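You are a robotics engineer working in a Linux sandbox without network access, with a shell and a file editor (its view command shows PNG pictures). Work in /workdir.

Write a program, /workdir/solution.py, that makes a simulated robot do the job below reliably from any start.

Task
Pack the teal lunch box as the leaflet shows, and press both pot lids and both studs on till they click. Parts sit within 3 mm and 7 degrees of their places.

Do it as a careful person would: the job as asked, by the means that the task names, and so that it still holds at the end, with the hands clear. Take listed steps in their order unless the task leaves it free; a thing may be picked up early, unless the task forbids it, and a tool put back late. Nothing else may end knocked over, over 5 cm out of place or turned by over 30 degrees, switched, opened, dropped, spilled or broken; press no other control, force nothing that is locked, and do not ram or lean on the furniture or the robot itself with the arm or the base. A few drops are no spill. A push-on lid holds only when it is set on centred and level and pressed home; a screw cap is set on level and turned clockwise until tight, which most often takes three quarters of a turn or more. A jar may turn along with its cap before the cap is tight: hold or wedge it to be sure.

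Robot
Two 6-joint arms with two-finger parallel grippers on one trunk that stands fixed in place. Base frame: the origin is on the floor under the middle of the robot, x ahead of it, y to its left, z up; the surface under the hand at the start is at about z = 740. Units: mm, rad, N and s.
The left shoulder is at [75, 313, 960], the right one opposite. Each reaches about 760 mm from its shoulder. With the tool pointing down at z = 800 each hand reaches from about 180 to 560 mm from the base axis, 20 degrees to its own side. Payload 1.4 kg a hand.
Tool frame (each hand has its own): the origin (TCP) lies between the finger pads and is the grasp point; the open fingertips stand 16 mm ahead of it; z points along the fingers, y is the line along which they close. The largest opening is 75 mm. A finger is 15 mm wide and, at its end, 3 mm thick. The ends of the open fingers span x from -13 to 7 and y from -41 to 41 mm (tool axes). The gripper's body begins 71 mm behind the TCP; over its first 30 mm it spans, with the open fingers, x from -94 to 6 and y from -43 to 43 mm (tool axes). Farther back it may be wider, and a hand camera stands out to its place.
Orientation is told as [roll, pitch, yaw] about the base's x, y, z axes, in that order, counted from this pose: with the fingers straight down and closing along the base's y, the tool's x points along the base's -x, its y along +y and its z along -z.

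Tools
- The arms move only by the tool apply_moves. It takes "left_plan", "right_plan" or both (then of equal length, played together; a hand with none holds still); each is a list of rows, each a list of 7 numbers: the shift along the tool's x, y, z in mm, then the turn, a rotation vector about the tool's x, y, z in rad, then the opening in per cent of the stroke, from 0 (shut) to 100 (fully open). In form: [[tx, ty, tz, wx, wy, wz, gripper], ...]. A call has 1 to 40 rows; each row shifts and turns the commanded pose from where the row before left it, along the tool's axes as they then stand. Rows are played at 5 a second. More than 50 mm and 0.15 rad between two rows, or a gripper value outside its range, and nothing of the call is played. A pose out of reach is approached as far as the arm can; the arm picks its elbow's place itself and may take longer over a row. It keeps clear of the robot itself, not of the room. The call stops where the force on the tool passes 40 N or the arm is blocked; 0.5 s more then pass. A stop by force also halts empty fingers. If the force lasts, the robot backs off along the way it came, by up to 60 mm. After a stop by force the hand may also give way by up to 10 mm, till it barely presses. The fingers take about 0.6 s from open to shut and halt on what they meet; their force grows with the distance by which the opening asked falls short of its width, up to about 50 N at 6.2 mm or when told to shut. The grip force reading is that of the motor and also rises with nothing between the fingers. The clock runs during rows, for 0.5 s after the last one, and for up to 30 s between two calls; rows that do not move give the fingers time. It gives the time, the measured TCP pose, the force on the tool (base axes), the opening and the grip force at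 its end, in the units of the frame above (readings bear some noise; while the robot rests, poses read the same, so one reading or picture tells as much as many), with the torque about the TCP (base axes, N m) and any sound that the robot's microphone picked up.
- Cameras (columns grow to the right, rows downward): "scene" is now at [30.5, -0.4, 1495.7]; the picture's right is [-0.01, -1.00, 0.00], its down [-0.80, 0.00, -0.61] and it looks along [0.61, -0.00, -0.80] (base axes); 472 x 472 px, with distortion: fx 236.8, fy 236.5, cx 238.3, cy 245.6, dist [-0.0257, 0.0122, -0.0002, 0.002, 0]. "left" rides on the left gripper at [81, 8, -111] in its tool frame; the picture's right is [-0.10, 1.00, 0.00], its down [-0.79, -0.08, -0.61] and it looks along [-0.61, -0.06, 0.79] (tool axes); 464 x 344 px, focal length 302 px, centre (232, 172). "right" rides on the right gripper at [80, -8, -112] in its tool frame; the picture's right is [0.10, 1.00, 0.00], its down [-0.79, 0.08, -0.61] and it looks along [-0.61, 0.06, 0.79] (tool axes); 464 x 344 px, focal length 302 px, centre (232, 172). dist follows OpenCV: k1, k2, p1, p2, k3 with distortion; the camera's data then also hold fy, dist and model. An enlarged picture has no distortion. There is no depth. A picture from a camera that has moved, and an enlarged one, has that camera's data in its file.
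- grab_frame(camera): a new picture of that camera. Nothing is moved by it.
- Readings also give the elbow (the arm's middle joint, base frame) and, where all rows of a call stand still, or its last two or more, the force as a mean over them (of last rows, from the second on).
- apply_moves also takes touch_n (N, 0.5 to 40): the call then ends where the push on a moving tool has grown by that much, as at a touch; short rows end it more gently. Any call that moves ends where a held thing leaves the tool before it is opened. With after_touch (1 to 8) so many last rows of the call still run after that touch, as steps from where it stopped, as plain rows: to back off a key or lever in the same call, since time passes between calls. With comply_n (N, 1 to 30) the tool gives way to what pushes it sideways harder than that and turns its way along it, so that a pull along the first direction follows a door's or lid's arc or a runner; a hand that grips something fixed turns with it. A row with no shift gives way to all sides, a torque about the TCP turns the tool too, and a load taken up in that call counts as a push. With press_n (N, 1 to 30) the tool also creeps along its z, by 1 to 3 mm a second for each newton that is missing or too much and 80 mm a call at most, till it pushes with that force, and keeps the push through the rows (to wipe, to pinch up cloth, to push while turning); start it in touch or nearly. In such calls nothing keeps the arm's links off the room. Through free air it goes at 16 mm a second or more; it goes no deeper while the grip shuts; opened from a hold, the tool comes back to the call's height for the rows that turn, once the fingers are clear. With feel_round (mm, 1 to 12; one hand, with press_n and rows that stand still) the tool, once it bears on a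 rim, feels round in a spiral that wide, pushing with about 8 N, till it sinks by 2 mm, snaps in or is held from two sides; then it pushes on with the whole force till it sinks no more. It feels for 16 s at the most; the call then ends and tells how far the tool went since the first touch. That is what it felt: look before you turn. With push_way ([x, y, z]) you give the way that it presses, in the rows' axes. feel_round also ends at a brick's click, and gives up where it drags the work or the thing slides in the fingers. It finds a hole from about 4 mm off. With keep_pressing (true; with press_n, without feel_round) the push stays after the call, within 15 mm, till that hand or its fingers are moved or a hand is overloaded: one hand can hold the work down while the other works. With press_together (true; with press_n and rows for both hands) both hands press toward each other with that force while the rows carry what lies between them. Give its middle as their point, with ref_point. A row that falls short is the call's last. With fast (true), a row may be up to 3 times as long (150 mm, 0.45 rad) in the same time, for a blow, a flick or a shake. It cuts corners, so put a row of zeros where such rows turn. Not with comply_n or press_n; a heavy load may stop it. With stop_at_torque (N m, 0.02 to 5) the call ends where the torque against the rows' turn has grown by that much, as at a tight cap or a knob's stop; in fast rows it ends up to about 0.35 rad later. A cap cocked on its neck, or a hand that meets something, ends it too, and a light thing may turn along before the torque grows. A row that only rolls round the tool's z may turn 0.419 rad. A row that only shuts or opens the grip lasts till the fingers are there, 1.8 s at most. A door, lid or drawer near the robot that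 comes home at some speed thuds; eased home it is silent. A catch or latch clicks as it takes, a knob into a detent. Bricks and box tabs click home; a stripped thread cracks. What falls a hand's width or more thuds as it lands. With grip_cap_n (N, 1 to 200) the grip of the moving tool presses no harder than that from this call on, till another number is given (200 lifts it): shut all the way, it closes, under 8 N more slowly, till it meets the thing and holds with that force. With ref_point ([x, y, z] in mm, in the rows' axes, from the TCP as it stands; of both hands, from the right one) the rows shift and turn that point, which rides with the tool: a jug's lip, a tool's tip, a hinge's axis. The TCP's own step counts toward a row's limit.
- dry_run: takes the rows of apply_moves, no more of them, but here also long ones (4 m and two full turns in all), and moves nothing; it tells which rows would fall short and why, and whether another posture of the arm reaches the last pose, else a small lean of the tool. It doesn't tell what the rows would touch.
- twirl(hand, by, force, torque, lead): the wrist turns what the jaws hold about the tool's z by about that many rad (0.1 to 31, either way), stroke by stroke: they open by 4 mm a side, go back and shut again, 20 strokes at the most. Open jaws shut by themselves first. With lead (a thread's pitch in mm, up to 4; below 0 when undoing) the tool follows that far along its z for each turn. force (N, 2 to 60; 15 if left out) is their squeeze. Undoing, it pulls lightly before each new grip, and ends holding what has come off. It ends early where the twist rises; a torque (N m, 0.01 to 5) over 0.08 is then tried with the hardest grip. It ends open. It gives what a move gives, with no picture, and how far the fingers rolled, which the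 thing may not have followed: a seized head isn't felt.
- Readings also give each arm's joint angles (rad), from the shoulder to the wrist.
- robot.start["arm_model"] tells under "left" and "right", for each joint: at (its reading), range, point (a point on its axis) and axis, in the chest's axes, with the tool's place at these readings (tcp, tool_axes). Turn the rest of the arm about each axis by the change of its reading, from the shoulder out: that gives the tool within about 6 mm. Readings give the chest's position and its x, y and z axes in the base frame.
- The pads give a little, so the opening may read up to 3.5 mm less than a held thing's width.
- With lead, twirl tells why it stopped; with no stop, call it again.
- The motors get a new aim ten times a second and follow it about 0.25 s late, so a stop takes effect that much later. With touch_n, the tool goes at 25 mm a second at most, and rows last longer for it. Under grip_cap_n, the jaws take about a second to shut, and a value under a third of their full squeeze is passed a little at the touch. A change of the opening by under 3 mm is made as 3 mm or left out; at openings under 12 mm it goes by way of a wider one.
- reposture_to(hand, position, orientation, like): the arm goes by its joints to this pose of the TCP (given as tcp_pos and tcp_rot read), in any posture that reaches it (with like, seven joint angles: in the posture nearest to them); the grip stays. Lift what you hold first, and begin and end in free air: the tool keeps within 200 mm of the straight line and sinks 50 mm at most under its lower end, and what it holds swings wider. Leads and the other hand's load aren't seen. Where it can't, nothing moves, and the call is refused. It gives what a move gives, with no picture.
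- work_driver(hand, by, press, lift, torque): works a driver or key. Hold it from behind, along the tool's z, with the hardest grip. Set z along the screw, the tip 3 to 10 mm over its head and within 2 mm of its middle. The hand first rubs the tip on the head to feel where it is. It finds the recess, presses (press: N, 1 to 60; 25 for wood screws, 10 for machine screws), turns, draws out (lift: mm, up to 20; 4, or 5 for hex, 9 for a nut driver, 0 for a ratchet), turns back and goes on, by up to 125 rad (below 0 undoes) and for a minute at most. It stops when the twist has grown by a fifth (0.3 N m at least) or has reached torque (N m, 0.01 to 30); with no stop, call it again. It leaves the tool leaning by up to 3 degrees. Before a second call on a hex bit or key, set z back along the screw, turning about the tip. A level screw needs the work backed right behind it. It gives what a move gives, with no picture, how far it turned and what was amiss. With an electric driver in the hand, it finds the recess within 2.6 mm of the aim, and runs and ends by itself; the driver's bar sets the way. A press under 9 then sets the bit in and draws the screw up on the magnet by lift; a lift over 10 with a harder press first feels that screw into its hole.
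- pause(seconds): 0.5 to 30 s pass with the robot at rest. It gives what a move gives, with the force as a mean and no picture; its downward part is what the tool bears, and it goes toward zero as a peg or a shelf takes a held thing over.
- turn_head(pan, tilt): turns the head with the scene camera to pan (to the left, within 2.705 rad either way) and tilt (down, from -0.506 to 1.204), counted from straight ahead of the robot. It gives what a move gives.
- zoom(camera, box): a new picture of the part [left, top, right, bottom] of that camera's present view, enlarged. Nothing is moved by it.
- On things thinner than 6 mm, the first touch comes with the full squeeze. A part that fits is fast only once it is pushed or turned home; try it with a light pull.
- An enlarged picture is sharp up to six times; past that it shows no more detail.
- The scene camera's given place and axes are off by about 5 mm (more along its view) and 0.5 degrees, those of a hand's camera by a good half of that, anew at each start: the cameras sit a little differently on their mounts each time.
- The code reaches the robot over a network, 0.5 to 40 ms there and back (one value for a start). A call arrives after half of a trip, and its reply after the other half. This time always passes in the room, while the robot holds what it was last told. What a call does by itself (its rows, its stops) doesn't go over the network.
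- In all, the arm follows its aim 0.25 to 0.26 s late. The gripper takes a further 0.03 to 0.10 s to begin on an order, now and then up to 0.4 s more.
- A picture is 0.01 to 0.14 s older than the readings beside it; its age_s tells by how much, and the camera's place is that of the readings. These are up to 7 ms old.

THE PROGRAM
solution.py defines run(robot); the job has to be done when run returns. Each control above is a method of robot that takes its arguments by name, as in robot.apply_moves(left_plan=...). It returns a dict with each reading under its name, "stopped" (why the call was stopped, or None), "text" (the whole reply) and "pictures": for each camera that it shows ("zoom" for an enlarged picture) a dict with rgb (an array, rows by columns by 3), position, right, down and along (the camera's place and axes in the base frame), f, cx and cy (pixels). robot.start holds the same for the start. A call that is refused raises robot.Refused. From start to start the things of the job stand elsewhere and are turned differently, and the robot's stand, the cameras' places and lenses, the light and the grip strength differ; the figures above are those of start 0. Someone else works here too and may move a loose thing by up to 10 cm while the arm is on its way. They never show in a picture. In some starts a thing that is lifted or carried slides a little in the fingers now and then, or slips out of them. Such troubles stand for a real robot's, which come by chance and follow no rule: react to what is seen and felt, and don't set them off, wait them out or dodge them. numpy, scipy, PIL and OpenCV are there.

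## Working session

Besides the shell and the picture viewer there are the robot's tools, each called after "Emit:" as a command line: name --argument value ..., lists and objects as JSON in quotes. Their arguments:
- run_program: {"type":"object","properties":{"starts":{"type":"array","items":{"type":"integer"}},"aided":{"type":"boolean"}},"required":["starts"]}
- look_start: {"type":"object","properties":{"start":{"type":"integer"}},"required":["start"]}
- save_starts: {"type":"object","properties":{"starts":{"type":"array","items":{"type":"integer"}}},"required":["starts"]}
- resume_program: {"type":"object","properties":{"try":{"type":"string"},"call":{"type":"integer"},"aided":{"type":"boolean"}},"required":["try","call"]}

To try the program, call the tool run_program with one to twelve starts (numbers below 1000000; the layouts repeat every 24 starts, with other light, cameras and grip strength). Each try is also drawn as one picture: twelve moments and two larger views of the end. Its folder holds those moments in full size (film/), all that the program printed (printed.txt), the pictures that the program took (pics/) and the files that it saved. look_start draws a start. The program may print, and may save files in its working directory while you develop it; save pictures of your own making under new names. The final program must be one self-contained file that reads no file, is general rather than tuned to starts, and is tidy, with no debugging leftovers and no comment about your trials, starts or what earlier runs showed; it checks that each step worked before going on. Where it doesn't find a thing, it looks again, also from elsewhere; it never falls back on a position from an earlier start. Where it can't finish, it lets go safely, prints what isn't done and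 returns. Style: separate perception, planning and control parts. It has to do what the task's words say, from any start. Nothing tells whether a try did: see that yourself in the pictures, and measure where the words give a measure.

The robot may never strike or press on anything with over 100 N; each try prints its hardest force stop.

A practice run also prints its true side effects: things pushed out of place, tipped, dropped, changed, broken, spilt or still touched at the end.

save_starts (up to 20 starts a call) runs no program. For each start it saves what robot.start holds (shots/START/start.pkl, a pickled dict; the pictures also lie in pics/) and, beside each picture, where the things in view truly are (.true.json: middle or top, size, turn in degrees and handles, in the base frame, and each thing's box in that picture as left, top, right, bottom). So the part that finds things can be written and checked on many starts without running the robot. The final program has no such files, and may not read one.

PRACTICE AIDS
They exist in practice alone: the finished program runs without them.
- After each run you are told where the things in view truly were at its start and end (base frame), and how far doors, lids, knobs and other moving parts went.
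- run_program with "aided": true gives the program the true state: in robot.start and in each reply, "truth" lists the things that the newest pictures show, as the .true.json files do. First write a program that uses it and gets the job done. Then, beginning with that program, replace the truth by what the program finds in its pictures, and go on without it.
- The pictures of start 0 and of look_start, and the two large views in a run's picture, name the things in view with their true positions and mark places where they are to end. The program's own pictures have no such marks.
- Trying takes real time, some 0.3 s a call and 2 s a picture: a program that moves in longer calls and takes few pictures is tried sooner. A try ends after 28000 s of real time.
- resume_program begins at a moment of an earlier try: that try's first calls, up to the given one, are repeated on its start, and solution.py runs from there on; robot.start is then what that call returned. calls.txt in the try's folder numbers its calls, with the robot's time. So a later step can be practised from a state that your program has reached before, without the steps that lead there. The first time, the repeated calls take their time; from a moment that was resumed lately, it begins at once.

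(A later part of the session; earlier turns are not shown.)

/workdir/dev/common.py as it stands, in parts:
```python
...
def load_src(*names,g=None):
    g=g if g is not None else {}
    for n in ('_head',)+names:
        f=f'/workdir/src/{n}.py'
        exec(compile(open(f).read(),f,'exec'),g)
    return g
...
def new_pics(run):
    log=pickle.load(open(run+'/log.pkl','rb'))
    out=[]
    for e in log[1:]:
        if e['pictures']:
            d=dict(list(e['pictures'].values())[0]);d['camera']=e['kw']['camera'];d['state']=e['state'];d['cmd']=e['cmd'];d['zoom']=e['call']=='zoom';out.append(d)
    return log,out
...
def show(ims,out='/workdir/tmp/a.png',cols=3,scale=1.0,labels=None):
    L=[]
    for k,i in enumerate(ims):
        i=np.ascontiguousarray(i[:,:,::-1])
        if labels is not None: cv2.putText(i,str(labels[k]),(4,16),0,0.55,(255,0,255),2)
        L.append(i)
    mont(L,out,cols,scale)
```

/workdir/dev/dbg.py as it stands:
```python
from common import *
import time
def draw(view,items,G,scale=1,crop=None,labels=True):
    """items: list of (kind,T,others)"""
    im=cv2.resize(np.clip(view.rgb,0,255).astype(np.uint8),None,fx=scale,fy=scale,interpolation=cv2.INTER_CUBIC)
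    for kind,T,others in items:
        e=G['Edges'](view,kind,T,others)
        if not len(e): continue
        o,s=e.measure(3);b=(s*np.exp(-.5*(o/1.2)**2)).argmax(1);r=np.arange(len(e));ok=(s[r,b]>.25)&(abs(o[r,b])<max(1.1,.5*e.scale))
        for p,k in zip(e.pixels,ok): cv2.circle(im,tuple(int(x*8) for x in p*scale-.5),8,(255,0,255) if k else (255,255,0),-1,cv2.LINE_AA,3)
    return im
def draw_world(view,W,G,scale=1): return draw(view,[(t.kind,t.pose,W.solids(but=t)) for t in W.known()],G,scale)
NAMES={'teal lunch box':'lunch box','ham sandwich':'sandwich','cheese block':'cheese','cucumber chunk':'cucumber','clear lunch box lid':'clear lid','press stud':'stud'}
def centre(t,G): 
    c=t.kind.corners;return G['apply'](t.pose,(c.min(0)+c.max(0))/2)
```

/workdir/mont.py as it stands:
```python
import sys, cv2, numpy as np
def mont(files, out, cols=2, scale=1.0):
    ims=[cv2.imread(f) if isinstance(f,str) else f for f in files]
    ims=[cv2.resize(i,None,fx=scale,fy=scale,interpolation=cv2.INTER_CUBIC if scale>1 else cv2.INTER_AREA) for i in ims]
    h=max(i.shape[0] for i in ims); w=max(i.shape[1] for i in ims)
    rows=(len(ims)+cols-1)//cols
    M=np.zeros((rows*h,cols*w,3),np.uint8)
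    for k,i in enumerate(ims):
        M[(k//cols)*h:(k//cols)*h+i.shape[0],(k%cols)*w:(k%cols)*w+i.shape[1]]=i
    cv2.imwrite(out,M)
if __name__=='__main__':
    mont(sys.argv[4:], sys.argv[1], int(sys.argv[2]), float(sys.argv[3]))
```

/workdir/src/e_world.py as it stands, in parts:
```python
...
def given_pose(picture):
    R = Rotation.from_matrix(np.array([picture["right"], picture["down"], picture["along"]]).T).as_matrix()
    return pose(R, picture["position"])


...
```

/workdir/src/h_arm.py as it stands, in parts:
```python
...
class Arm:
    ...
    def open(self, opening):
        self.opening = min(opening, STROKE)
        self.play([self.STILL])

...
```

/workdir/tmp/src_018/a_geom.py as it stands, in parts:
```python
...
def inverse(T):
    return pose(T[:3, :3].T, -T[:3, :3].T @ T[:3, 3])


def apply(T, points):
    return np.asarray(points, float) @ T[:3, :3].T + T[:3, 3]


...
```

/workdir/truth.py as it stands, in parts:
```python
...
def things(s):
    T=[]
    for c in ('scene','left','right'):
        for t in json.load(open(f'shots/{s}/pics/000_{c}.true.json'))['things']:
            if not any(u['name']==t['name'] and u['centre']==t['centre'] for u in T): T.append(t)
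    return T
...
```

View /workdir/runs/020_start2/film.png

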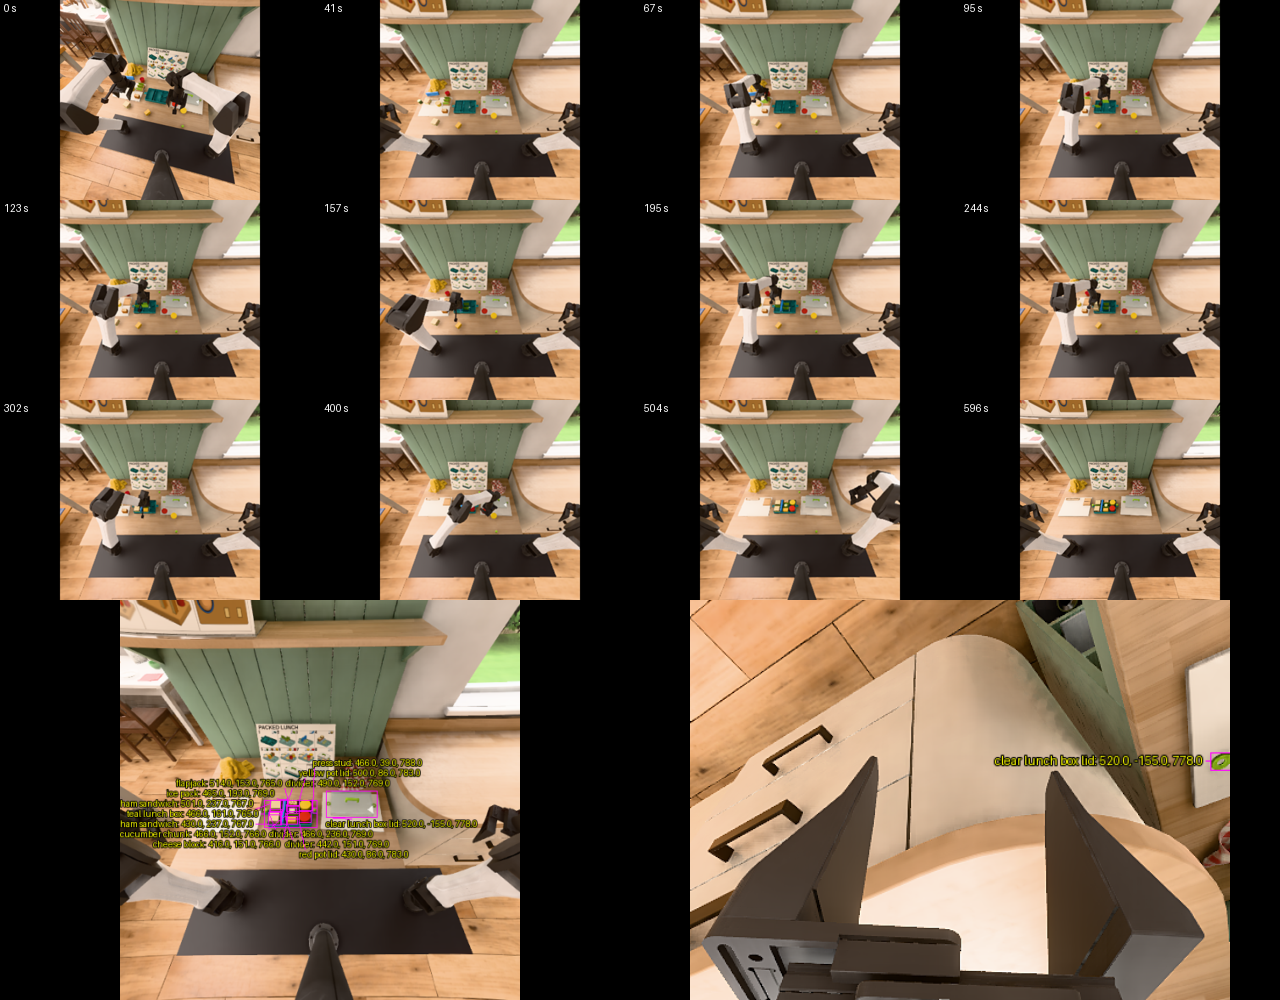

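```bash
cd /workdir; cat > dev/room.py <<'E'
from common import *
ims=[]
for n in (0,2,4,7):
    log,P=new_pics(f'/workdir/runs/008_start{n}')
    ims.append(P[0]['rgb'])
    print(n,P[0]['position'],P[0]['rgb'].shape)
show(ims,cols=2,scale=1.4,labels=[0,2,4,7])
E
cd dev; python3 room.py; cd ..; cat src/e_world.py
```

```text
0 [  30.5   -0.4 1495.7] (472, 472, 3)
2 [  17.5   14.8 1483.5] (472, 472, 3)
4 [  20.6   14.4 1486.2] (472, 472, 3)
7 [  19.6   12.6 1485. ] (472, 472, 3)
# ----------------------------------------------------------------------------------------------
# Perception: where the things and the cameras are
# ----------------------------------------------------------------------------------------------

def spread_of(shifts, turns):
    """A covariance of nudges from deviations in mm and degrees, each one number or three."""
    return np.diag(np.r_[np.ones(3) * shifts, np.ones(3) * np.radians(turns)] ** 2)


def lever(arm):
    """How a nudge about one point moves a pose that lies at arm from it."""
    A = np.eye(6)
    A[:3, 3:] = np.cross(arm, np.eye(3))
    return A


def slant(T):
    """By how many degrees a pose is off having one of its axes upright."""
    return np.degrees(np.arccos(min(np.abs(T[2, :3]).max(), 1.0)))


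def levelled(T):
    """T turned the least so that one of its axes is upright."""
    axis = T[:3, np.abs(T[2, :3]).argmax()]
    return pose(turn_onto(axis * np.sign(axis[2]), EZ) @ T[:3, :3], T[:3, 3])


LYING_FLAT = spread_of((5, 5, 0.05), (0.03, 0.03, 8))  # the box and the boards tell where the table's top is
LET_GO = spread_of((1.5, 1.5, 0.4), (0.6, 0.6, 2.5))
LYING_LEVEL = spread_of((5, 5, 0.3), (0.3, 0.3, 8))
LYING_ANYHOW = spread_of((5, 5, 3), 10)
OFFERED = spread_of(4, 2)
SEATED = spread_of((2, 2, 0.4), (3, 3, 2))
JOGGED = spread_of((1, 1, 0.005), (0.003, 0.003, 0.7))  # what may happen to a thing between two looks


class Mount:
    """What is known of the errors in a camera's given place: their mean and their covariance."""

    def __init__(self, spread, state=np.zeros(6)):
        self.state, self.spread = self.untaught = state, spread
        self.given = np.eye(4)

    def forget(self):
        self.state, self.spread = self.untaught

    def camera(self, state):
        return nudged(self.given, state)

    def jacobian(self, state):
        here = self.camera(state)
        return np.array([difference(self.camera(state + 1e-5 * e), here) / 1e-5 for e in np.eye(len(state))]).T


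class ArmMount(Mount):
    """How an arm's true pose differs from its readings.

    The state has six numbers each for the joints' zeros, their give under load, the place of the arm's base,
    and a remainder at the tool that changes from place to place.
    """

    REMAINDER = spread_of(0.8, 0.25)

    def __init__(self, hand, eye):
        zeros, give = np.array([0.02, 0.02, 0.03, 0.06, 0.06, 0.06]), np.array([1e-4, 0.001, 0.003, 0.01, 0.015, 1e-4])
        super().__init__(block_diag(np.diag(zeros ** 2), np.diag(give ** 2), spread_of(10, 0.4), self.REMAINDER),
                         np.r_[0, 0.01, -0.03, 0, 0, 0, 0, 0, 0.008, 0.013, 0.048, np.zeros(13)])
        self.kinematics, self.eye, self.q = Kinematics(hand), eye, np.zeros(6)  # eye: the camera's pose on the tool
        self.eye_spread = spread_of(3.0, 0.3)

    def errors(self, state, q):
        return state[:6] + state[6:12] * self.kinematics.torques(q)

    def frame(self, state):
        return nudged(pose(p=self.kinematics.base), state[12:18]) @ pose(p=-self.kinematics.base)

    def tool(self, q, state=None):
        """The tool's true pose when the joints read q."""
        state = self.state if state is None else state
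        return nudged(self.frame(state) @ self.kinematics.chain(q + self.errors(state, q))[0], state[18:])

    def joints(self, T):
        """What the joints read when the tool is truly at T."""
        q = self.kinematics.joints(inverse(self.frame(self.state)) @ nudged(T, -self.state[18:]))
        return q - self.errors(self.state, q - self.errors(self.state, q))

    def reading(self, T):
        """The pose that the robot reports when the tool is truly at T, or as near to it as the joints allow."""
        return self.kinematics.chain(self.joints(T).clip(Kinematics.LOW + 0.02, Kinematics.HIGH - 0.02))[0]

    def ease(self, poses):
        q = self.kinematics.joints(inverse(self.frame(self.state)) @ poses)
        return np.minimum(self.kinematics.ease(q - self.errors(self.state, HOME)), self.kinematics.ease(q) + 0.4)

    def camera(self, state):
        return self.tool(self.q, state) @ self.eye

    def jacobian(self, state):
        T, points, axes = self.kinematics.chain(self.q + self.errors(state, self.q))
        eye = apply(T, self.eye[:3, 3])
        joints = np.c_[np.cross(axes, eye - points), axes].T
        return np.hstack([joints, joints * self.kinematics.torques(self.q),
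                          lever(eye - self.kinematics.base), lever(eye - T[:3, 3])])

    def arrive(self, q):
        """Take a new posture; the farther it is from the last, the less of the remainder holds."""
        distance, angle = gap(self.tool(q), self.tool(self.q))
        kept = np.exp(-(distance / 150) ** 2 - (angle / 30) ** 2 - 0.005)
        fade = np.r_[np.ones(18), np.full(6, kept)]
        self.q, self.state, self.spread = q, self.state * fade, self.spread * np.outer(fade, fade)
        self.spread[18:, 18:] += (1 - kept ** 2) * self.REMAINDER


@dataclass(eq=False)
class Thing:
    kind: Kind
    pose: np.ndarray = None  # None while its place is not known
    spread: np.ndarray = None  # of its pose; while it is held, of its grip about the pads
    packed: np.ndarray = None  # its pose in the box, once it counts as a part of that
    grip: np.ndarray = None  # its pose in the tool, while it is held
    width: float = 0.0  # between the fingers
    clicked: bool = False  # heard to snap home
    spot: np.ndarray = None  # on the table, where it was lost

    def __str__(self):
        return self.kind.name

    def lose(self, near):
        self.spot, self.pose, self.grip = np.r_[near[:2, 3], TABLE + 15], None, None


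class Guess(NamedTuple):
    pose: np.ndarray
    spread: np.ndarray
    credit: float = 0.0  # how much worse it may fit than a pose that nothing speaks for


@dataclass(eq=False)
class Sighting:
    thing: Thing
    fit: Fit
    camera: np.ndarray  # the camera's pose that the fit took for granted


def reconcile(mount, sightings):
    """The mount's state and spread, and the pose and spread of each sighted thing, that agree best."""
    state, stiffness = mount.state, np.linalg.inv(mount.spread)
    priors = [s.thing.spread + JOGGED for s in sightings]
    for last in (False, False, True):
        camera, J = mount.camera(state), mount.jacobian(state)
        normal, slope, terms = stiffness.copy(), stiffness @ (state - mount.state), []
        for s, prior in zip(sightings, priors):
            seen = camera @ inverse(s.camera) @ s.fit.pose
            ray = seen[:3, 3] - camera[:3, 3]
            slack = prior + spread_of(0.15, 0.15) + np.outer(*[np.r_[0.003 * ray, 0, 0, 0]] * 2)
            gain = np.linalg.inv(np.eye(6) + s.fit.information @ slack)
            B, W = lever(ray) @ J, gain @ s.fit.information
            force = W @ difference(seen, s.thing.pose) + gain @ s.fit.pull
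            normal, slope = normal + B.T @ W @ B, slope + B.T @ force
            terms.append((B, W, force, slack))
        spread = np.linalg.inv(normal)
        step = -spread @ slope
        state, places = state + step, []
        for k, (B, W, force, slack) in enumerate(terms):
            prior, force = priors[k], force + W @ B @ step
            carried = prior @ W @ B
            places.append((nudged(sightings[k].thing.pose, prior @ force),
                           prior - prior @ W @ prior + carried @ spread @ carried.T))
            if force @ slack @ force > 30 and not last:  # too far off to be an error of measurement: it has moved
                priors[k] = prior + LYING_FLAT
    return state, spread, places


class World:
    """All things of the job, and the means to find them in a picture and to follow them."""

    COUNTS = ((BOX, 1), (FOOD_BOARD, 1), (LID_BOARD, 1), (CLEAR_LID, 1), (ICE_PACK, 1), (DIVIDER, 3),
              (RED_POT, 1), (YELLOW_POT, 1), (RED_LID, 1), (YELLOW_LID, 1), (FLAPJACK, 1), (CUCUMBER, 1),
              (SANDWICH, 2), (CHEESE, 1), (STUD, 2))

    def __init__(self):
        self.things = [Thing(kind) for kind, count in self.COUNTS for _ in range(count)]
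        self.box, self.boards, self.fixtures = self.things[0], self.things[1:3], self.things[:3]

    def loose(self, kind=None):
        """The things, or those of a kind, that are neither packed nor held."""
        return [thing for thing in self.things
                if thing.packed is None and thing.grip is None and kind in (None, thing.kind)]

    def known(self, but=None):
        return [thing for thing in self.loose() if thing.pose is not None and thing is not but]

    def lost(self):
        return [thing for thing in self.loose() if thing.pose is None]

    def forget(self):
        for thing in self.things:
            thing.pose = None

    def pack(self, thing):
        """From now on the thing is seen and avoided as a part of the box."""
        thing.packed = inverse(self.box.pose) @ thing.pose
        self.assemble()

    def unpack(self, thing):
        thing.pose, thing.spread, thing.packed = self.box.pose @ thing.packed, LET_GO, None
        self.assemble()

    def assemble(self):
        self.box.kind = BOX.joined([(thing.kind, thing.packed) for thing in self.things if thing.packed is not None])

    def solids(self, but=None):
        return [item for thing in self.known(but) for item in placed_solids(thing.kind, thing.pose)]

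    def ground(self, point, margin=0.0):
        """The height of the table, the board or the box's floor at a point."""
        for thing, height in ((self.box, FLOOR), *((board, BOARD) for board in self.boards)):
            if thing.pose is not None:
                if (np.abs(apply(inverse(thing.pose), point)[:2]) < np.array(thing.kind.size[:2]) / 2 + margin).all():
                    return TABLE + height
        return TABLE

    def follow(self, view, mount, things):
        """Refine the things' places and the camera's from a picture. Gives the fit of each thing."""
        sightings, fits, state, spread = [], {}, mount.state, mount.spread
        for thing in things:
            view.pose = mount.camera(state)
            A = lever(thing.pose[:3, 3] - view.eye) @ mount.jacobian(state)
            doubt = thing.spread + 4 * JOGGED + A @ spread @ A.T
            tries = int(np.clip(np.sqrt(np.trace(doubt[:3, :3])) - 3, 2, 40))
            others = self.solids(but=thing)
            fit = best_fit(view, thing.kind, thing.pose, doubt, others, tries)
            if fit.count > 50 and fit.quality < 0.6:
                pushed = best_fit(view, thing.kind, thing.pose, doubt + LYING_FLAT, others, 6)
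                if pushed.sound and pushed.support > fit.support + 0.12 * fit.count:
                    fit, thing.spread = pushed, thing.spread + LYING_FLAT
            fits[thing] = fit
            if fit.sound:
                sightings.append(Sighting(thing, fit, view.pose))
                state, spread, places = reconcile(mount, sightings)
        if sightings:
            mount.state, mount.spread = state, spread
            for sighting, place in zip(sightings, places):
                sighting.thing.pose, sighting.thing.spread = place
        view.pose = mount.camera(state)
        return fits

    def search(self, view, things, doubt=np.zeros((6, 6)), hints=()):
        """Look all over a picture for those of the things that are lost; the clearest are settled first."""
        size = view.rgb.shape[1::-1]
        spots = view.at_level(np.mgrid[3:size[0]:6, 3:size[1]:6].T, TABLE + 15)
        hidden = (first_met(view, view.screens, spots.reshape(-1, 3))[1] < 1).reshape(spots.shape[:2])
        masks = [cv2.resize(np.float32(mask), size) > 0.5 for mask in (self.on_table(spots, 40), hidden)]
        guesses = {}
        for needed in (0.8, 0.62, 0.5):
            for thing in things:
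                if thing.pose is None:
                    if thing.kind not in guesses:
                        guesses[thing.kind] = [*hints, *self.guesses(view, thing, *masks)]
                    self.seek(view, thing, guesses[thing.kind], needed, doubt)

    def guesses(self, view, thing, region, hidden):
        """Poses worth trying for a lost thing."""
        for other in self.known():
            if other not in self.fixtures or thing in self.fixtures:
                hidden = hidden | (silhouette(view, other.kind, other.pose, region.shape) > 0)
        evidence = np.where(hidden, 0.4, region * likeness(cv2.GaussianBlur(view.rgb, (0, 0), 0.7), thing.kind.colours))
        ground = (lambda _: TABLE) if thing in self.fixtures else self.ground
        found = [Guess(T, LYING_LEVEL) for _, T in likely_poses(view, thing.kind, np.float32(evidence), ground)
                 if self.on_table(T[:3, 3])]
        return [Guess(board.pose @ seat, SEATED, 0.25) for board in self.boards if board.pose is not None
                for meant, seat in board.kind.seats if meant is thing.kind] + found[:4 + 6 * len(self.loose(thing.kind))]

    def seek(self, view, thing, guesses, needed, doubt):
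        kind, others, best, tries = thing.kind, self.solids(), needed, 0 if needed > 0.7 else 4
        for guess, spread, credit in guesses:
            if self.overlaps(kind, guess, True):
                continue
            fit = best_fit(view, kind, guess, spread + doubt, others, tries)
            score = fit.quality + credit * (fit.quality > 0.45)
            steps = [self.ground(guess[:3, 3], way * kind.radius) for way in (-1, 1)]
            if thing not in self.fixtures and spread is LYING_LEVEL and 0.15 < fit.quality < 0.95:
                askew = best_fit(view, kind, kind.standing(guess, np.mean(steps)), LYING_ANYHOW + doubt, others, tries)
                handicap = 0.05 if steps[0] < steps[1] and slant(askew.pose) > 5 else 0.25
                if askew.quality - handicap > score or self.overlaps(kind, fit.pose, False):
                    fit, spread, score = askew, LYING_ANYHOW, askew.quality - 0.03
                    fit.pose = self.grounded(kind, fit.pose, view.eye)
            if score > best and not self.overlaps(kind, fit.pose, spread is not LYING_LEVEL):
                best, thing.pose = score, fit.pose
                thing.spread = np.linalg.inv(np.linalg.inv(spread) + 0.05 * fit.information)
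            if best > 0.92 and thing not in self.fixtures:
                break

    def grounded(self, kind, T, eye):
        """T moved along the line of sight till the thing's lowest corner rests on what is under it."""
        lowest, ray = min(apply(T, kind.corners), key=lambda corner: corner[2]), unit(T[:3, 3] - eye)
        return shift(*ray * np.clip((self.ground(lowest, -2.0) - lowest[2]) / ray[2], -12, 12)) @ T

    def on_table(self, points, margin=0.0):
        middle, half = (50.0, 680.0) if self.box.pose is None else (self.box.pose[1, 3], 600.0)
        return (np.abs(points[..., 0] - 440) < 310 + margin) & (np.abs(points[..., 1] - middle) < half + margin)

    def overlaps(self, kind, T, but_boards):
        """Whether a thing in that pose would be well inside another."""
        middle = kind.corners.mean(axis=0)
        core = apply(T, middle + np.vstack([share * (kind.corners - middle) for share in (0, 0.4, 0.75)]))
        return any(solid.distance(apply(inverse(other.pose), core)).min() < -1.0 for other in self.known()
                   if not (but_boards and other in self.boards) for solid, _ in other.kind.solids)


def table_tint(rgb):
    """The colour of the table in a picture that shows much of it, or None."""
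    pixels = np.float32(rgb[::4, ::4])
    hue, saturation, value = cv2.split(cv2.cvtColor(pixels / 255, cv2.COLOR_RGB2HSV))
    wooden = (hue > 15) & (hue < 46) & (saturation > 0.27) & (saturation < 0.68) & (value > 0.3)
    return np.median(pixels[wooden], axis=0) if wooden.mean() > 0.08 else None


def given_pose(picture):
    R = Rotation.from_matrix(np.array([picture["right"], picture["down"], picture["along"]]).T).as_matrix()
    return pose(R, picture["position"])


def stitch(tiles):
    """One picture from enlarged parts of a camera's view."""
    focal = tiles[0]["f"]
    low = np.min([-np.array([t["cx"], t["cy"]]) / t["f"] for t in tiles], axis=0) * focal
    high = np.max([(t["rgb"].shape[1::-1] - np.array([t["cx"], t["cy"]])) / t["f"] for t in tiles], axis=0) * focal
    size = tuple(np.int32(high - low))
    total = np.zeros((size[1], size[0], 4), np.float32)
    for tile in tiles:
        scale, (rows, columns) = focal / tile["f"], tile["rgb"].shape[:2]
        weight = np.outer(*(np.minimum(np.arange(n), np.arange(n)[::-1]).clip(0.01, 30) for n in (rows, columns)))
        layer = np.float32(np.dstack([tile["rgb"], np.ones((rows, columns))]) * weight[..., None])
        M = np.c_[np.eye(2) * scale, (0.5 - np.array([tile["cx"], tile["cy"]])) * scale - low - 0.5]
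        total += cv2.warpAffine(layer, M, size)
    return {**tiles[0], "rgb": total[..., :3] / (total[..., 3:] + 1e-9), "cx": -low[0], "cy": -low[1]}
```

View /workdir/tmp/a.png

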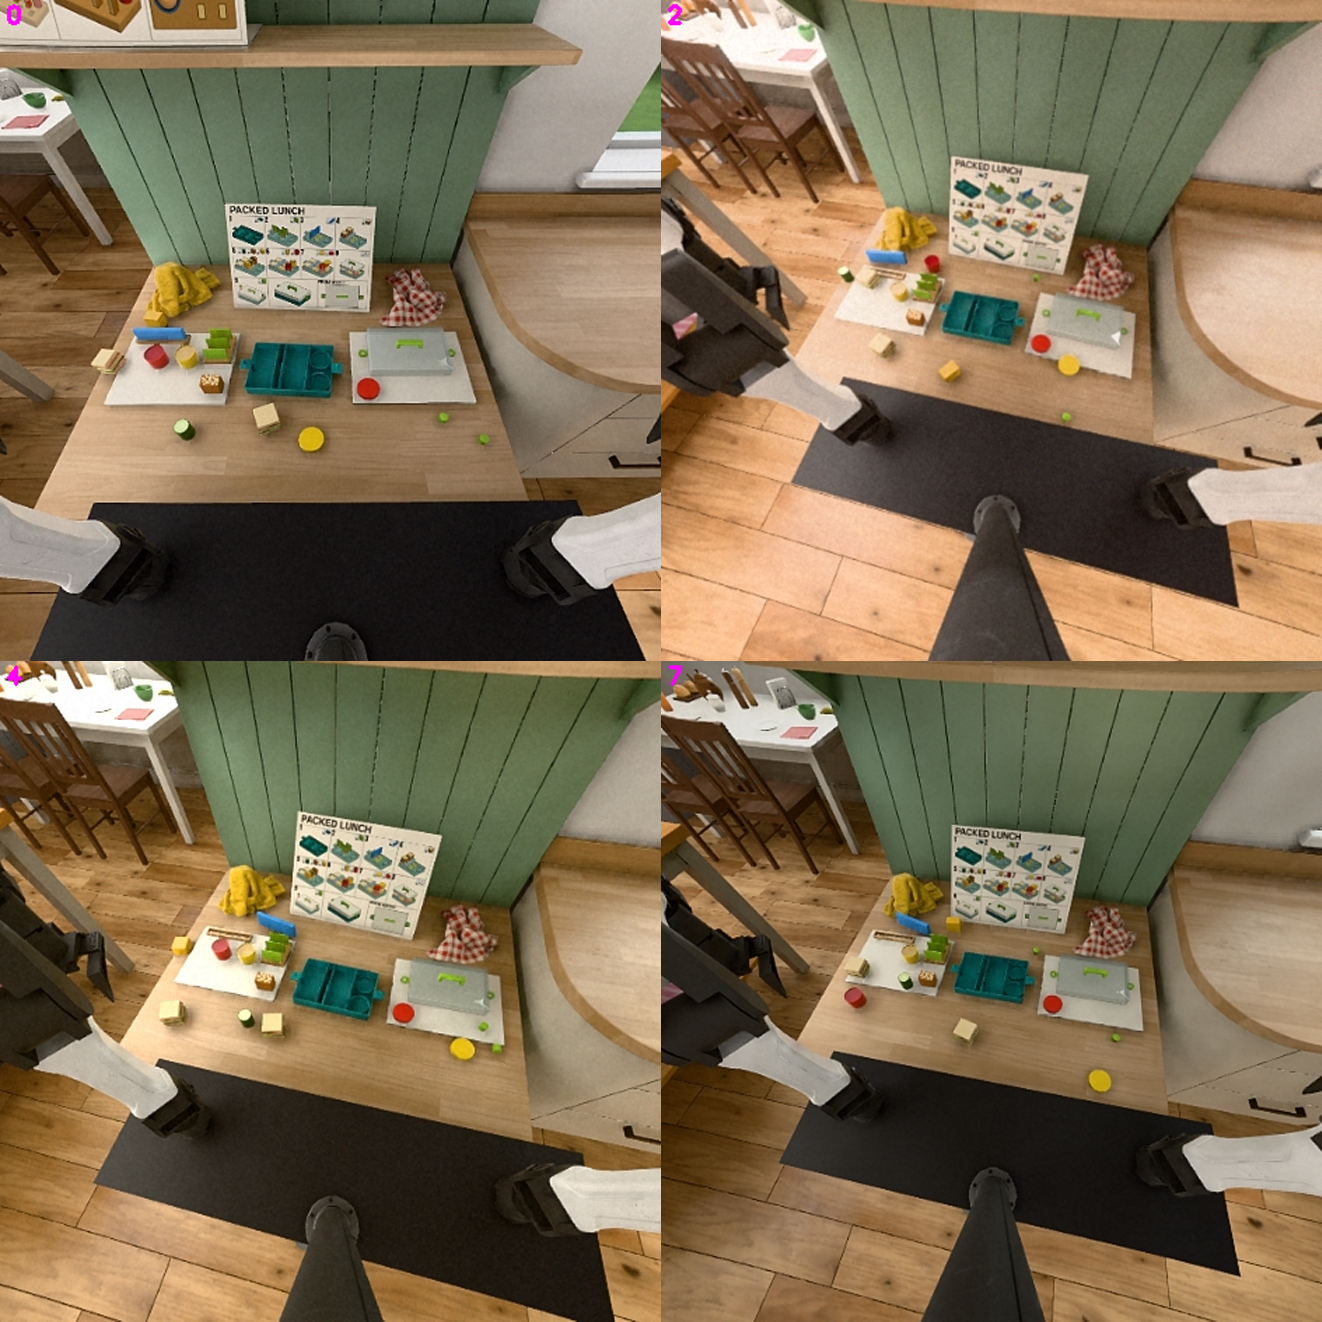

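```bash
cd /workdir; sed -n 195,253p src/c_parts.py; cat > dev/room.py <<'E'
from common import *
g=load_src('a_geom','b_kin','c_parts','d_vision','e_world')
globals().update(g)
ims=[]
for n in range(12):
    log,P=new_pics(f'/workdir/runs/008_start{n}')
    p=P[0];T=given_pose(p);th=pickle.load(open(f'/workdir/runs/008_start{n}/things.pkl','rb'))
    if n==0: print(type(th),th if not isinstance(th,list) else th[0], {k:v for k,v in p.items() if k not in('rgb','state')})
    break
E
cd dev; python3 room.py
```

```text
@dataclass(eq=False)
class Seat:
    """The place of one part, in the box or on the part in another seat."""
    kind: Kind
    pose: np.ndarray
    entry: float = 0.0  # of a close fit: how far above its place the part is first guided
    snap: float = 0.0  # of a push fit: how far above its place it begins to bear
    base: "Seat" = None

    def __str__(self):
        return self.kind.name


def seat_in_box(kind, x, y, entry=0.0, yaw=0.0, level=FLOOR, snap=0.0):
    return Seat(kind, kind.standing(shift(x, y, 0) @ spin(EZ, yaw), level), entry, snap)


POTS = [seat_in_box(kind, POT_X, y, entry=11.6) for kind, y in ((RED_POT, -POT_Y), (YELLOW_POT, POT_Y))]
CONTENTS = [
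    *(seat_in_box(DIVIDER, x, y, entry=30) for x, y in ((-74.6, 0), (9.6, 24), (9.6, -24))),
    seat_in_box(ICE_PACK, -32.4, 0, entry=30, yaw=90),
    *(seat_in_box(SANDWICH, -74.6, y) for y in (35.8, -35.8)),
    *(seat_in_box(kind, 9.6, y) for kind, y in ((CHEESE, -47.8), (CUCUMBER, 0), (FLAPJACK, 47.8))),
    *POTS,
    *(Seat(lid, shift(0, 0, 18), 9.0, 2.0, pot) for lid, pot in zip((RED_LID, YELLOW_LID), POTS)),
]
LEAFLET = CONTENTS + [
    seat_in_box(CLEAR_LID, 0, 0, entry=16, level=RIM),
    *(seat_in_box(STUD, x, 0, entry=12, level=RIM + EYELET, snap=4.0) for x in (-PEG_X, PEG_X)),
]

PLATFORM = block((-200, 152), (-480, 480), (815, 895))  # the slab that carries the arms

# A finger from tip to root, in the tool's axes: z, least x, most x, inner face, outer face (y beyond the opening).
FINGER = np.array([(16, -3.5, 5.35, 0.2, 2.05), (14.5, -4.1, 6.15, -0.35, 2.65), (11, -5.4, 4.95, -0.9, 4.05),
                   (6, -10.4, 4.9, -0.75, 5.0), (0, -16.5, 4.9, -0.55, 6.05), (-8, -24.2, 5.2, 0.0, 7.15),
                   (-14, -29.4, 5.9, 0.3, 8.35), (-22, -35.9, 6.1, 0.7, 11.6), (-32, -44, 6.1, 1.1, 15.7),
                   (-42, -52.2, 5.75, 1.55, 20.4), (-50, -58.8, 4.55, 1.9, 24.4)])
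PALM = block((-94, 7), both(128), (-135, -52))
CAMERA = np.vstack([rectangle((0, x), both(44), z) for x, z in ((84, -94), (104, -120), (104, -135))])
WRIST = cylinder(45, (-215, -135), centre=(-44, 0), count=12)
STROKE = 75.0


def fingers(width, slices=(0, 2, 4, 6, 8, 10)):
    """The pieces of both fingers between those slices, at an opening."""
    return [np.array([(x, way * (width / 2 + y), z) for z, x0, x1, y0, y1 in FINGER[first:last + 1]
                      for x in (x0, x1) for y in (y0, y1)])
            for way in (-1, 1) for first, last in itertools.pairwise(slices)]


def make_fingertips():
    kind = Kind("fingertips", (60, STROKE, 40), "black")
    for piece in fingers(STROKE, range(8)):
        kind.piece(piece, "black")
    return kind


FINGERTIPS = make_fingertips()
<class 'list'> {'name': 'teal lunch box', 'centre': [513.0, 111.0, 765.0], 'size': [270.0, 146.0, 50.0], 'yaw': -93.0, 'tilt': 0, 'foot_top_z': [740.0, 790.0]} {'position': array([  30.5,   -0.4, 1495.7]), 'right': array([-0., -1.,  0.]), 'down': array([-0.8 ,  0.  , -0.61]), 'along': array([ 0.61, -0.  , -0.8 ]), 'f': 236.8, 'cx': 238.3, 'cy': 245.6, 'fy': 236.5, 'dist': array([-0.03,  0.01, -0.  ,  0.  ,  0.  ]), 'model': 'radial', 'age_s': 0.093, 'camera': 'scene', 'cmd': {'left': array([[  -0.82,   -0.57,    0.  ,  190.  ],
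       [  -0.57,    0.82,    0.  ,  520.  ],
       [   0.  ,    0.  ,   -1.  , 1020.  ],
       [   0.  ,    0.  ,    0.  ,    1.  ]]), 'right': array([[  -0.82,    0.57,    0.  ,  190.  ],
       [   0.57,    0.82,    0.  , -520.  ],
       [   0.  ,    0.  ,   -1.  , 1020.  ],
       [   0.  ,    0.  ,    0.  ,    1.  ]])}, 'zoom': False}
```

```bash
cd /workdir; cat > dev/room.py <<'E'
from common import *
g=load_src('a_geom','b_kin','c_parts','d_vision','e_world')
globals().update(g)
ims=[]
def rect(p,z,y0):
    T=given_pose(p);X,Y=np.meshgrid(np.arange(850,50,-2.),y0+np.arange(-250,-850,-2.),indexing='ij')
    P=apply(inverse(T),np.stack([X,Y,0*X+z],-1).reshape(-1,3))
    K=np.array([[p['f'],0,p['cx']-.5],[0,p['fy'],p['cy']-.5],[0,0,1]])
    uv=cv2.projectPoints(P,np.zeros(3),np.zeros(3),K,np.array(p['dist']))[0].reshape(*X.shape,2).astype(np.float32)
    im=cv2.remap(p['rgb'],uv[...,0],uv[...,1],cv2.INTER_CUBIC)
    for x in range(100,850,100): cv2.line(im,(0,(850-x)//2),(8,(850-x)//2),(0,0,255),1);cv2.putText(im,str(x),(8,(850-x)//2+4),0,.35,(0,0,255),1)
    for y in range(-300,-850,-100): cv2.line(im,((-250-y)//2,0),((-250-y)//2,400),(0,0,255) if y!=-500 else (255,0,0),1)
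    return im
for n in range(12):
    log,P=new_pics(f'/workdir/runs/008_start{n}')
    p=P[0];th=pickle.load(open(f'/workdir/runs/008_start{n}/things.pkl','rb'))
    b=[t for t in th if 'board' in t['name'] or 'mat' in t['name'] or t['name']=='teal lunch box' or 'leaf' in t['name']]
    print(n,[(t['name'][:12],t['centre'][:2],t['yaw']) for t in b])
    ims.append(rect(p,900,b[0]['centre'][1]))
show(ims,cols=4,labels=range(12))
E
cd dev; python3 room.py
```

```text
0 [('teal lunch b', [513.0, 111.0], -93.0)]
1 [('teal lunch b', [515.0, 12.0], -90.0)]
2 [('teal lunch b', [465.0, 162.0], -90.0)]
3 [('teal lunch b', [455.0, -44.0], -91.0)]
4 [('teal lunch b', [491.0, 107.0], -93.0)]
5 [('teal lunch b', [504.0, 16.0], -93.0)]
6 [('teal lunch b', [470.0, 63.0], -86.0)]
7 [('teal lunch b', [515.0, 112.0], -90.0)]
8 [('teal lunch b', [462.0, 63.0], -88.0)]
9 [('teal lunch b', [515.0, -38.0], -90.0)]
10 [('teal lunch b', [515.0, 12.0], -90.0)]
11 [('teal lunch b', [489.0, 10.0], -88.0)]
```

View /workdir/tmp/a.png

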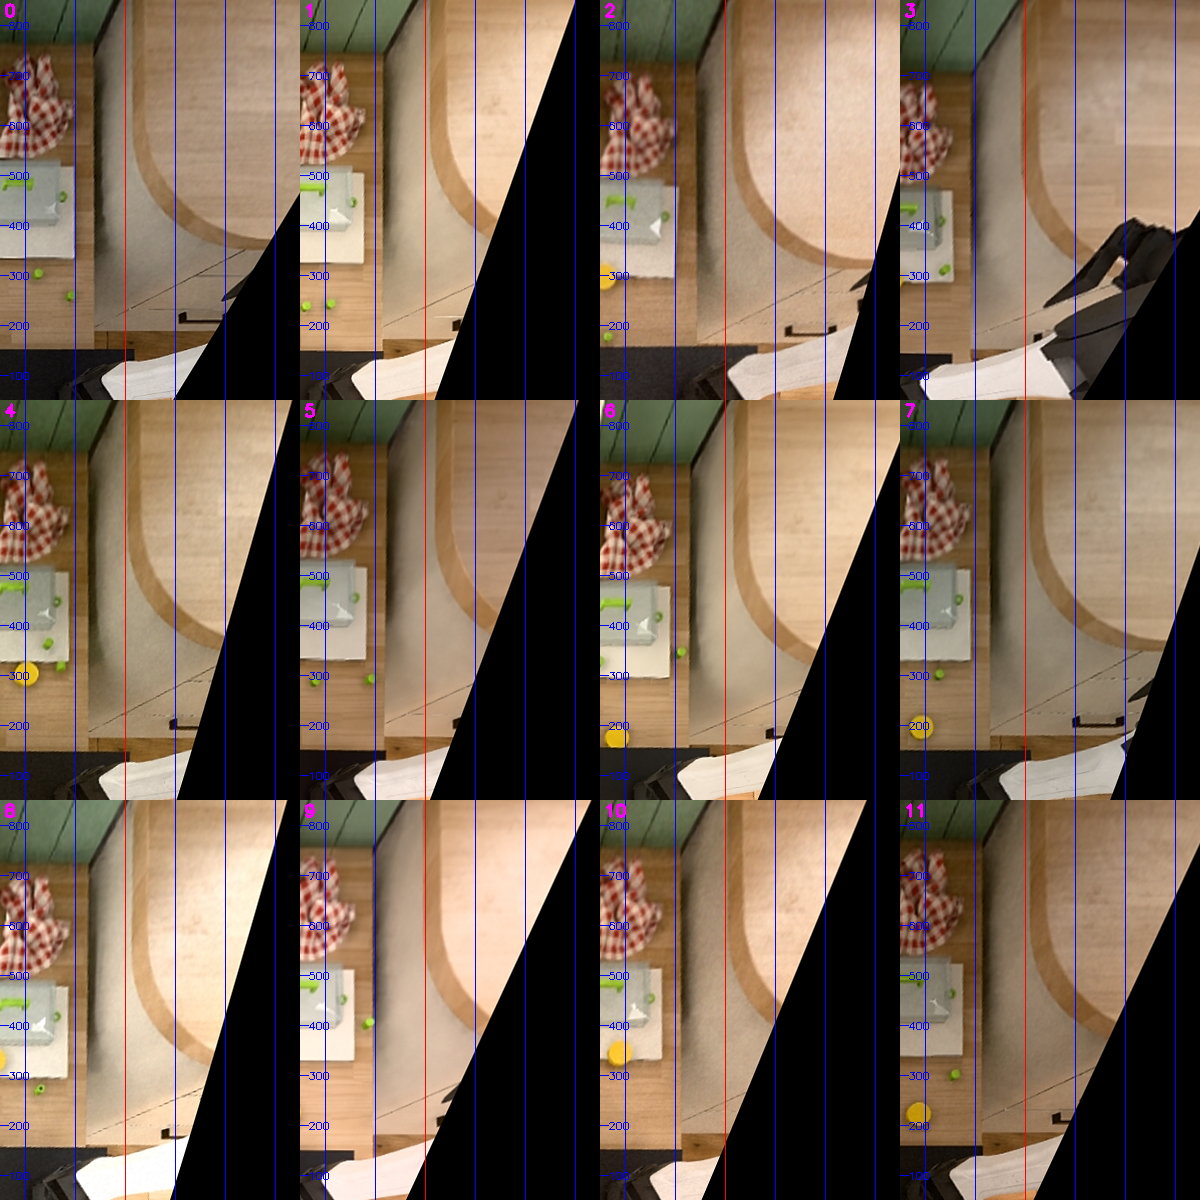

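```bash
cd /workdir; cat dev/pl2.py; cat > dev/room2.py <<'E'
from rp import *
for n in range(12):
    f=f'/workdir/tmp/world{n}.pkl'
    print(n,os.path.exists(f))
    break
E
ls tmp | head -80; sed -n 1,195p src/c_parts.py
```

```text
"""survey of the stored mosaics with the present code, then the plan for every seat"""
from dbg import *
import re
G=load_src(*[os.path.basename(f)[:-3] for f in sorted(glob.glob('/workdir/src/[a-g]_*.py'))],g=globals())
def get_world(s,fresh=False):
    f=f'/workdir/tmp/w2_{s}.pkl'
    if fresh or not os.path.exists(f):
        pic=pickle.load(open(f'/workdir/tmp/mosaic{s}.pkl','rb'));W=World();E=Eyes(None,W);E.head.given=given_pose(pic)
        E.enlarged=lambda *a: E.view('scene',pic,E.head);E.survey();E.survey()
        pickle.dump([t.pose for t in W.things],open(f,'wb'))
    W=World()
    for t,p in zip(W.things,pickle.load(open(f,'rb'))): t.pose=p
    return W
def describe(T): return f"L{np.degrees(np.arccos(-T[2,2])):.0f}"
def plan(W,P,t,goal):
    d='';leg=None
    for n in range(5):
        leg=leg or P.first_leg(t,goal)
        if leg is None: return d+f' NONE at {t.pose[:3,3].round()} up{t.pose[2,:3].round(1)}'
        d+=f" {leg.hand[0]}{leg.cost:.1f} w{leg.width:.0f} {describe(t.pose@leg.grasp)}"+(f's{leg.skew}/{leg.swing}' if leg.spare else '')
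        if os.environ.get('ONLY'): d+=f' p{apply(leg.grasp,PINCH*EZ).round()}'
        t.grip=inverse(leg.grasp);t.width=leg.width
        if leg.direct or leg.offer is not None:
            g=P.put_down(leg.hand,t,goal)
            if g is not None: t.grip=None;return d+' @'+describe(g@leg.grasp)
        spot,leg=P.change_of_grip(leg.hand,t,goal)
        if leg is not None: t.pose=leg.offer@t.grip;d+=f' >>HAND({describe(leg.offer)})'
        elif spot is None: t.grip=None;return d+'NOSTOP'
        else: t.pose=spot;d+='>'
        t.grip=None
    return d+' NOEND'
if __name__=='__main__':
  ONLY=os.environ.get('ONLY')
  for s in map(int,sys.argv[1:]):
    W=get_world(s,os.environ.get('FRESH'));eye=shift(81,8,-111);P=Planner(W,{h:ArmMount(h,eye) for h in HANDS});o=[];t0=time.time();done={}
    for i,seat in enumerate(LEAFLET):
        kind=seat.kind;t=W.loose(kind)[0];goal=W.box.pose@(seat.pose if seat.base is None else done[seat.base].packed@seat.pose);d=''
        if t.pose is None: o.append('LOST '+kind.name)
        elif not ONLY or str(i) in ONLY.split(','):
          d=plan(W,P,t,goal)
          o.append(kind.name.replace('yellow','y')[:9]+d)
        t.pose=goal;W.pack(t);done[seat]=t
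    o=[x for x in o if "NO" in x or ">" in x or "LOST" in x or re.search(r's\d',x) or os.environ.get("ALL") or ONLY]
    print('==',s,round(time.time()-t0),'s:','; '.join(o),flush=True)
a.png
b.png
base.py
boxviews.pkl
boxviews2.pkl
c.png
finger.pkl
finger2.pkl
leaf_018_start1.png
leaf_018_start3.png
leaf_019_start4.png
mosaic0.pkl
mosaic1.pkl
mosaic10.pkl
mosaic11.pkl
mosaic2.pkl
mosaic3.pkl
mosaic4.pkl
mosaic5.pkl
mosaic6.pkl
mosaic7.pkl
mosaic8.pkl
mosaic9.pkl
o1.txt
o2.txt
src_015
src_018
w2_0.pkl
w2_1.pkl
w2_10.pkl
w2_11.pkl
w2_2.pkl
w2_3.pkl
w2_4.pkl
w2_5.pkl
w2_6.pkl
w2_7.pkl
w2_8.pkl
w2_9.pkl
world0.pkl
world1.pkl
world10.pkl
world11.pkl
world2.pkl
world3.pkl
world4.pkl
world5.pkl
world6.pkl
world7.pkl
world8.pkl
world9.pkl
# ----------------------------------------------------------------------------------------------
# The parts, as convex pieces in their own axes (mm)
# ----------------------------------------------------------------------------------------------

TABLE = 740.0
ROUND = 24  # a round part is treated as having this many like sides


@dataclass(eq=False)
class Kind:
    """Shape, colours and handling of one kind of thing."""
    name: str
    size: tuple  # of the block or cylinder about the origin that the fingers take
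    colours: str  # the names of those that its surface shows
    sides: int = 2  # how many turns about z leave it looking the same
    two_way: bool = True  # the same upside down
    topples: bool = True  # may lie on its side or its top
    squeeze: float = 25.0  # N
    outlines: list = field(default_factory=list)  # (corners, colour, style of the edge)
    solids: list = field(default_factory=list)  # (Solid, colour)
    seats: list = field(default_factory=list)  # (kind, pose) of what it is made to hold

    def solid(self, corners, colour=None):
        self.solids.append((Solid(corners), colour))
        return self

    def outline(self, corners, colour, style="outer"):
        self.outlines.append((corners, colour, style))
        return self

    def piece(self, corners, colour):
        return self.solid(corners, colour).outline(corners, colour)

    def joined(self, parts):
        """The kind of thing that this one makes with other kinds in their poses on it."""
        whole = replace(self, outlines=list(self.outlines), solids=list(self.solids))
        for kind, T in parts:
            whole.outlines += [(apply(T, corners), colour, style) for corners, colour, style in kind.outlines]
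            whole.solids += [(Solid(apply(T, solid.corners)), colour) for solid, colour in kind.solids]
        return whole

    def squashed(self, axis, share):
        """The same, pressed to a share of its width along an axis."""
        return replace(self, outlines=[], solids=[]).joined([(self, pose(np.eye(3) - (1 - share) * np.outer(axis, axis)))])

    @cached_property
    def corners(self):
        points = np.vstack([solid.corners for solid, _ in self.solids])
        return points[ConvexHull(points).vertices]

    @property
    def soft(self):
        return self.squeeze == GENTLE

    @cached_property
    def radius(self):
        return np.linalg.norm(self.corners, axis=1).max()

    @cached_property
    def symmetries(self):
        return np.array([spin(EZ, 360 * k / self.sides) @ spin(EX, flip)
                         for flip in (0, 180)[:1 + self.two_way] for k in range(self.sides)])

    @cached_property
    def rests(self):
        """The ways in which it can lie on a level top, upright first."""
        lying = [spin(EX, 90)] + [spin(EY, 90)] * (self.sides == 2) + [spin(EX, 180)] * (not self.two_way)
        return [T for T in [np.eye(4)] + lying * self.topples if self.steadiness(T) > 0.1]

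    def steadiness(self, T):
        """Its least width over its height, in a pose."""
        sizes = np.ptp(apply(T, self.corners), axis=0)
        return sizes[:2].min() / sizes[2]

    def standing(self, T, level):
        """T raised or lowered so that the thing's lowest point is at that level."""
        return raised(T, level - apply(T, self.corners)[:, 2].min())

    def likest(self, goal, T):
        """Of all poses in which the thing looks as it does at the goal, the nearest to T."""
        goal = max(goal @ self.symmetries, key=lambda other: np.sum(other[:3, :3] * T[:3, :3]))
        return pose(turn_onto(T[:3, 2], goal[:3, 2]) @ T[:3, :3], goal[:3, 3]) if self.sides == ROUND else goal


def brick(name, size, colour, edge, **traits):
    return Kind(name, size, colour, **traits).piece(block(*map(both, size), edge), colour)


def drum(name, width, height, colour, edge, **traits):
    kind = Kind(name, (width, width, height), colour, sides=ROUND, **traits)
    return kind.piece(cylinder(width / 2, both(height), edge, count=36), colour)


def make_sandwich():
    kind = Kind("sandwich", (52, 52, 46), "crumb ham green", sides=4, squeeze=GENTLE)
    kind.piece(block(both(51), both(51), both(12), 2.0), "bread glare")
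    for way in (-1, 1):
        kind.piece(block(both(51), both(51), sorted((way * 11, way * 23)), 3.1), "bread glare")
        kind.piece(np.vstack([rectangle(both(width), both(width), way * z, 1.0)
                              for width, z in ((53, 6.2), (53, 7.8), (52, 10.7))]), "ham green")
    return kind


def make_flapjack():
    kind = Kind("flapjack", (48, 32, 43), "brown", two_way=False, squeeze=GENTLE)
    return kind.piece(block(*map(both, kind.size), 3.0), "brown crumb")


def make_cucumber():
    kind = drum("cucumber", 34.7, 44, "green pale", 0.0, squeeze=GENTLE)
    return kind.outline(ring(15.7, 22.05), "pale").outline(ring(15.7, -22.05), "pale")


def make_pot(colour, filling):
    kind = Kind(colour + " pot", (52, 52, 42), f"{colour} {filling}", ROUND, two_way=False, topples=False, squeeze=15.0)
    kind.piece(np.vstack([ring(26, 21), ring(24.7, -20), ring(23.7, -21)]), colour)
    return kind.outline(ring(24.3, 21.05), kind.colours, "crease")


def make_pot_lid(colour):
    return drum(colour + " pot lid", 58, 12, colour, 0.8, two_way=False, topples=False, squeeze=35.0)


def make_stud():
    kind = Kind("stud", (20, 20, 20), "lime", sides=ROUND, two_way=False, squeeze=40.0)
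    kind.piece(np.vstack([ring(r, z, 24) for r, z in ((10.5, 3), (10.5, 7.6), (7.5, 9.1), (3, 10))]), "lime")
    kind.piece(cylinder(9.3, (-10, 3), count=24), "lime")
    return kind.outline(ring(4.5, -10.05, 24), "lime", "dark")


def make_lid():
    """The clear lid; its origin is in the middle of the handle's bar."""
    kind = Kind("clear lid", (68.7, 13.2, 11.2), "lime", two_way=False, topples=False, squeeze=45.0)
    kind.piece(block(both(68.7), both(13.2), both(11.2), 3.3), "lime")
    kind.solid(block(both(217), both(146), (-LID_DROP, -19.6)), "clear")
    for way in (-1, 1):
        kind.piece(block(sorted((way * 25.1, way * 34.3)), both(13.2), (-19.6, -4.6), 1.0), "lime")
        kind.piece(cylinder(12, (-LID_DROP, EYELET - LID_DROP), centre=(way * PEG_X, 0), count=24), "lime")
    return kind


def make_box():
    """The lunch box; its origin is on the table under its middle, and x points to the pots' end."""
    kind = Kind("lunch box", (217.8, 146, RIM), "teal", sides=1, two_way=False, topples=False)
    shell = [rectangle(both(217.8 - 2 * inset), both(146 - 2 * inset), z, 6.0)
             for z, inset in ((0, 7), (0.9, 3.5), (3.5, 0.9), (7, 0), (RIM - 1.2, 0), (RIM, 1.2))]
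    kind.outline(np.vstack(shell), "teal")
    kind.outline(rectangle(both(211.9), both(140.6), RIM, 1.0), "teal", "dark")
    kind.solid(block(both(215), both(144), (0, FLOOR)), "teal")
    for x in (-41.9, -22.9, 42.1):
        kind.solid(block((x - 1.4, x + 1.4), both(141), (0, PARTITION)), "teal")
        kind.outline(rectangle((x - 1.4, x + 1.4), both(142), PARTITION), "teal", "bright")
    for way in (-1, 1):
        kind.solid(block(sorted((way * 105.9, way * 108.8)), both(144), (0, RIM)), "teal")
        kind.solid(block(both(215), sorted((way * 70.3, way * 73)), (0, RIM)), "teal")
        kind.piece(block(sorted((way * 107.6, way * 135)), both(27.4), (RIM - 5, RIM), 1.0, 1.5), "teal")
        kind.piece(np.vstack([cylinder(3.9, (RIM, PEG - 2), centre=(way * PEG_X, 0), count=16),
                              ring(2.6, PEG, 16, (way * PEG_X, 0))]), "teal")
        kind.outline(ring(30.3, COLLAR, centre=(POT_X, way * POT_Y)), "teal", "bright")
        kind.outline(ring(26.5, COLLAR, centre=(POT_X, way * POT_Y)), "teal", "dark")
        rings = np.array([ring(r, z, 10, (POT_X, way * POT_Y)) for r in (27.9, 30.3) for z in (FLOOR, COLLAR)])
        for k in range(10):
            kind.solid(rings[:, (k - 1, k)].reshape(-1, 3), "teal")
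    return kind


def make_board(name, sides):
    kind = Kind(name, (308.6, 228, BOARD), "white", sides=sides, two_way=False, topples=False)
    return kind.piece(block(both(308.6), both(228), (0, BOARD), 1.0), "white")


def make_food_board():
    """The board with the dividers' rack and the ice pack's stand."""
    kind = make_board("food board", sides=1)
    kind.piece(block((75.5, 149.2), (3.8, 96.2), (BOARD, 22.8)), "wood")
    kind.piece(block((-134.4, 15.2), (74.8, 102), (BOARD, 20.5)), "wood")
    kind.seats = [(DIVIDER, shift(112, y, 35)) for y in (15, 50, 85)] + [(ICE_PACK, shift(-60, 88.5, 35))]
    return kind


GENTLE = 3.5  # N, a squeeze that leaves no dent in soft food
FLOOR, COLLAR, PARTITION, RIM, PEG = 4.0, 15.6, 32.4, 34.0, 49.7  # heights in the box
BOARD, PEG_X, POT_X, POT_Y, LID_DROP, EYELET = 10.0, 122.1, 74.7, 35.0, 50.4, 3.8

DIVIDER = brick("divider", (61, 3, 50), "lime", 0.8)
ICE_PACK = brick("ice pack", (138, 15, 50), "blue", 3.0, squeeze=40.0)
CHEESE = brick("cheese", (48, 32, 44), "yellow", 2.0, squeeze=GENTLE)
SANDWICH, CUCUMBER, FLAPJACK = make_sandwich(), make_cucumber(), make_flapjack()
RED_POT, YELLOW_POT = make_pot("red", "jam"), make_pot("yellow", "bread")
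RED_LID, YELLOW_LID = make_pot_lid("red"), make_pot_lid("yellow")
STUD, CLEAR_LID, BOX = make_stud(), make_lid(), make_box()
FOOD_BOARD, LID_BOARD = make_food_board(), make_board("lid board", sides=2)


@dataclass(eq=False)
```

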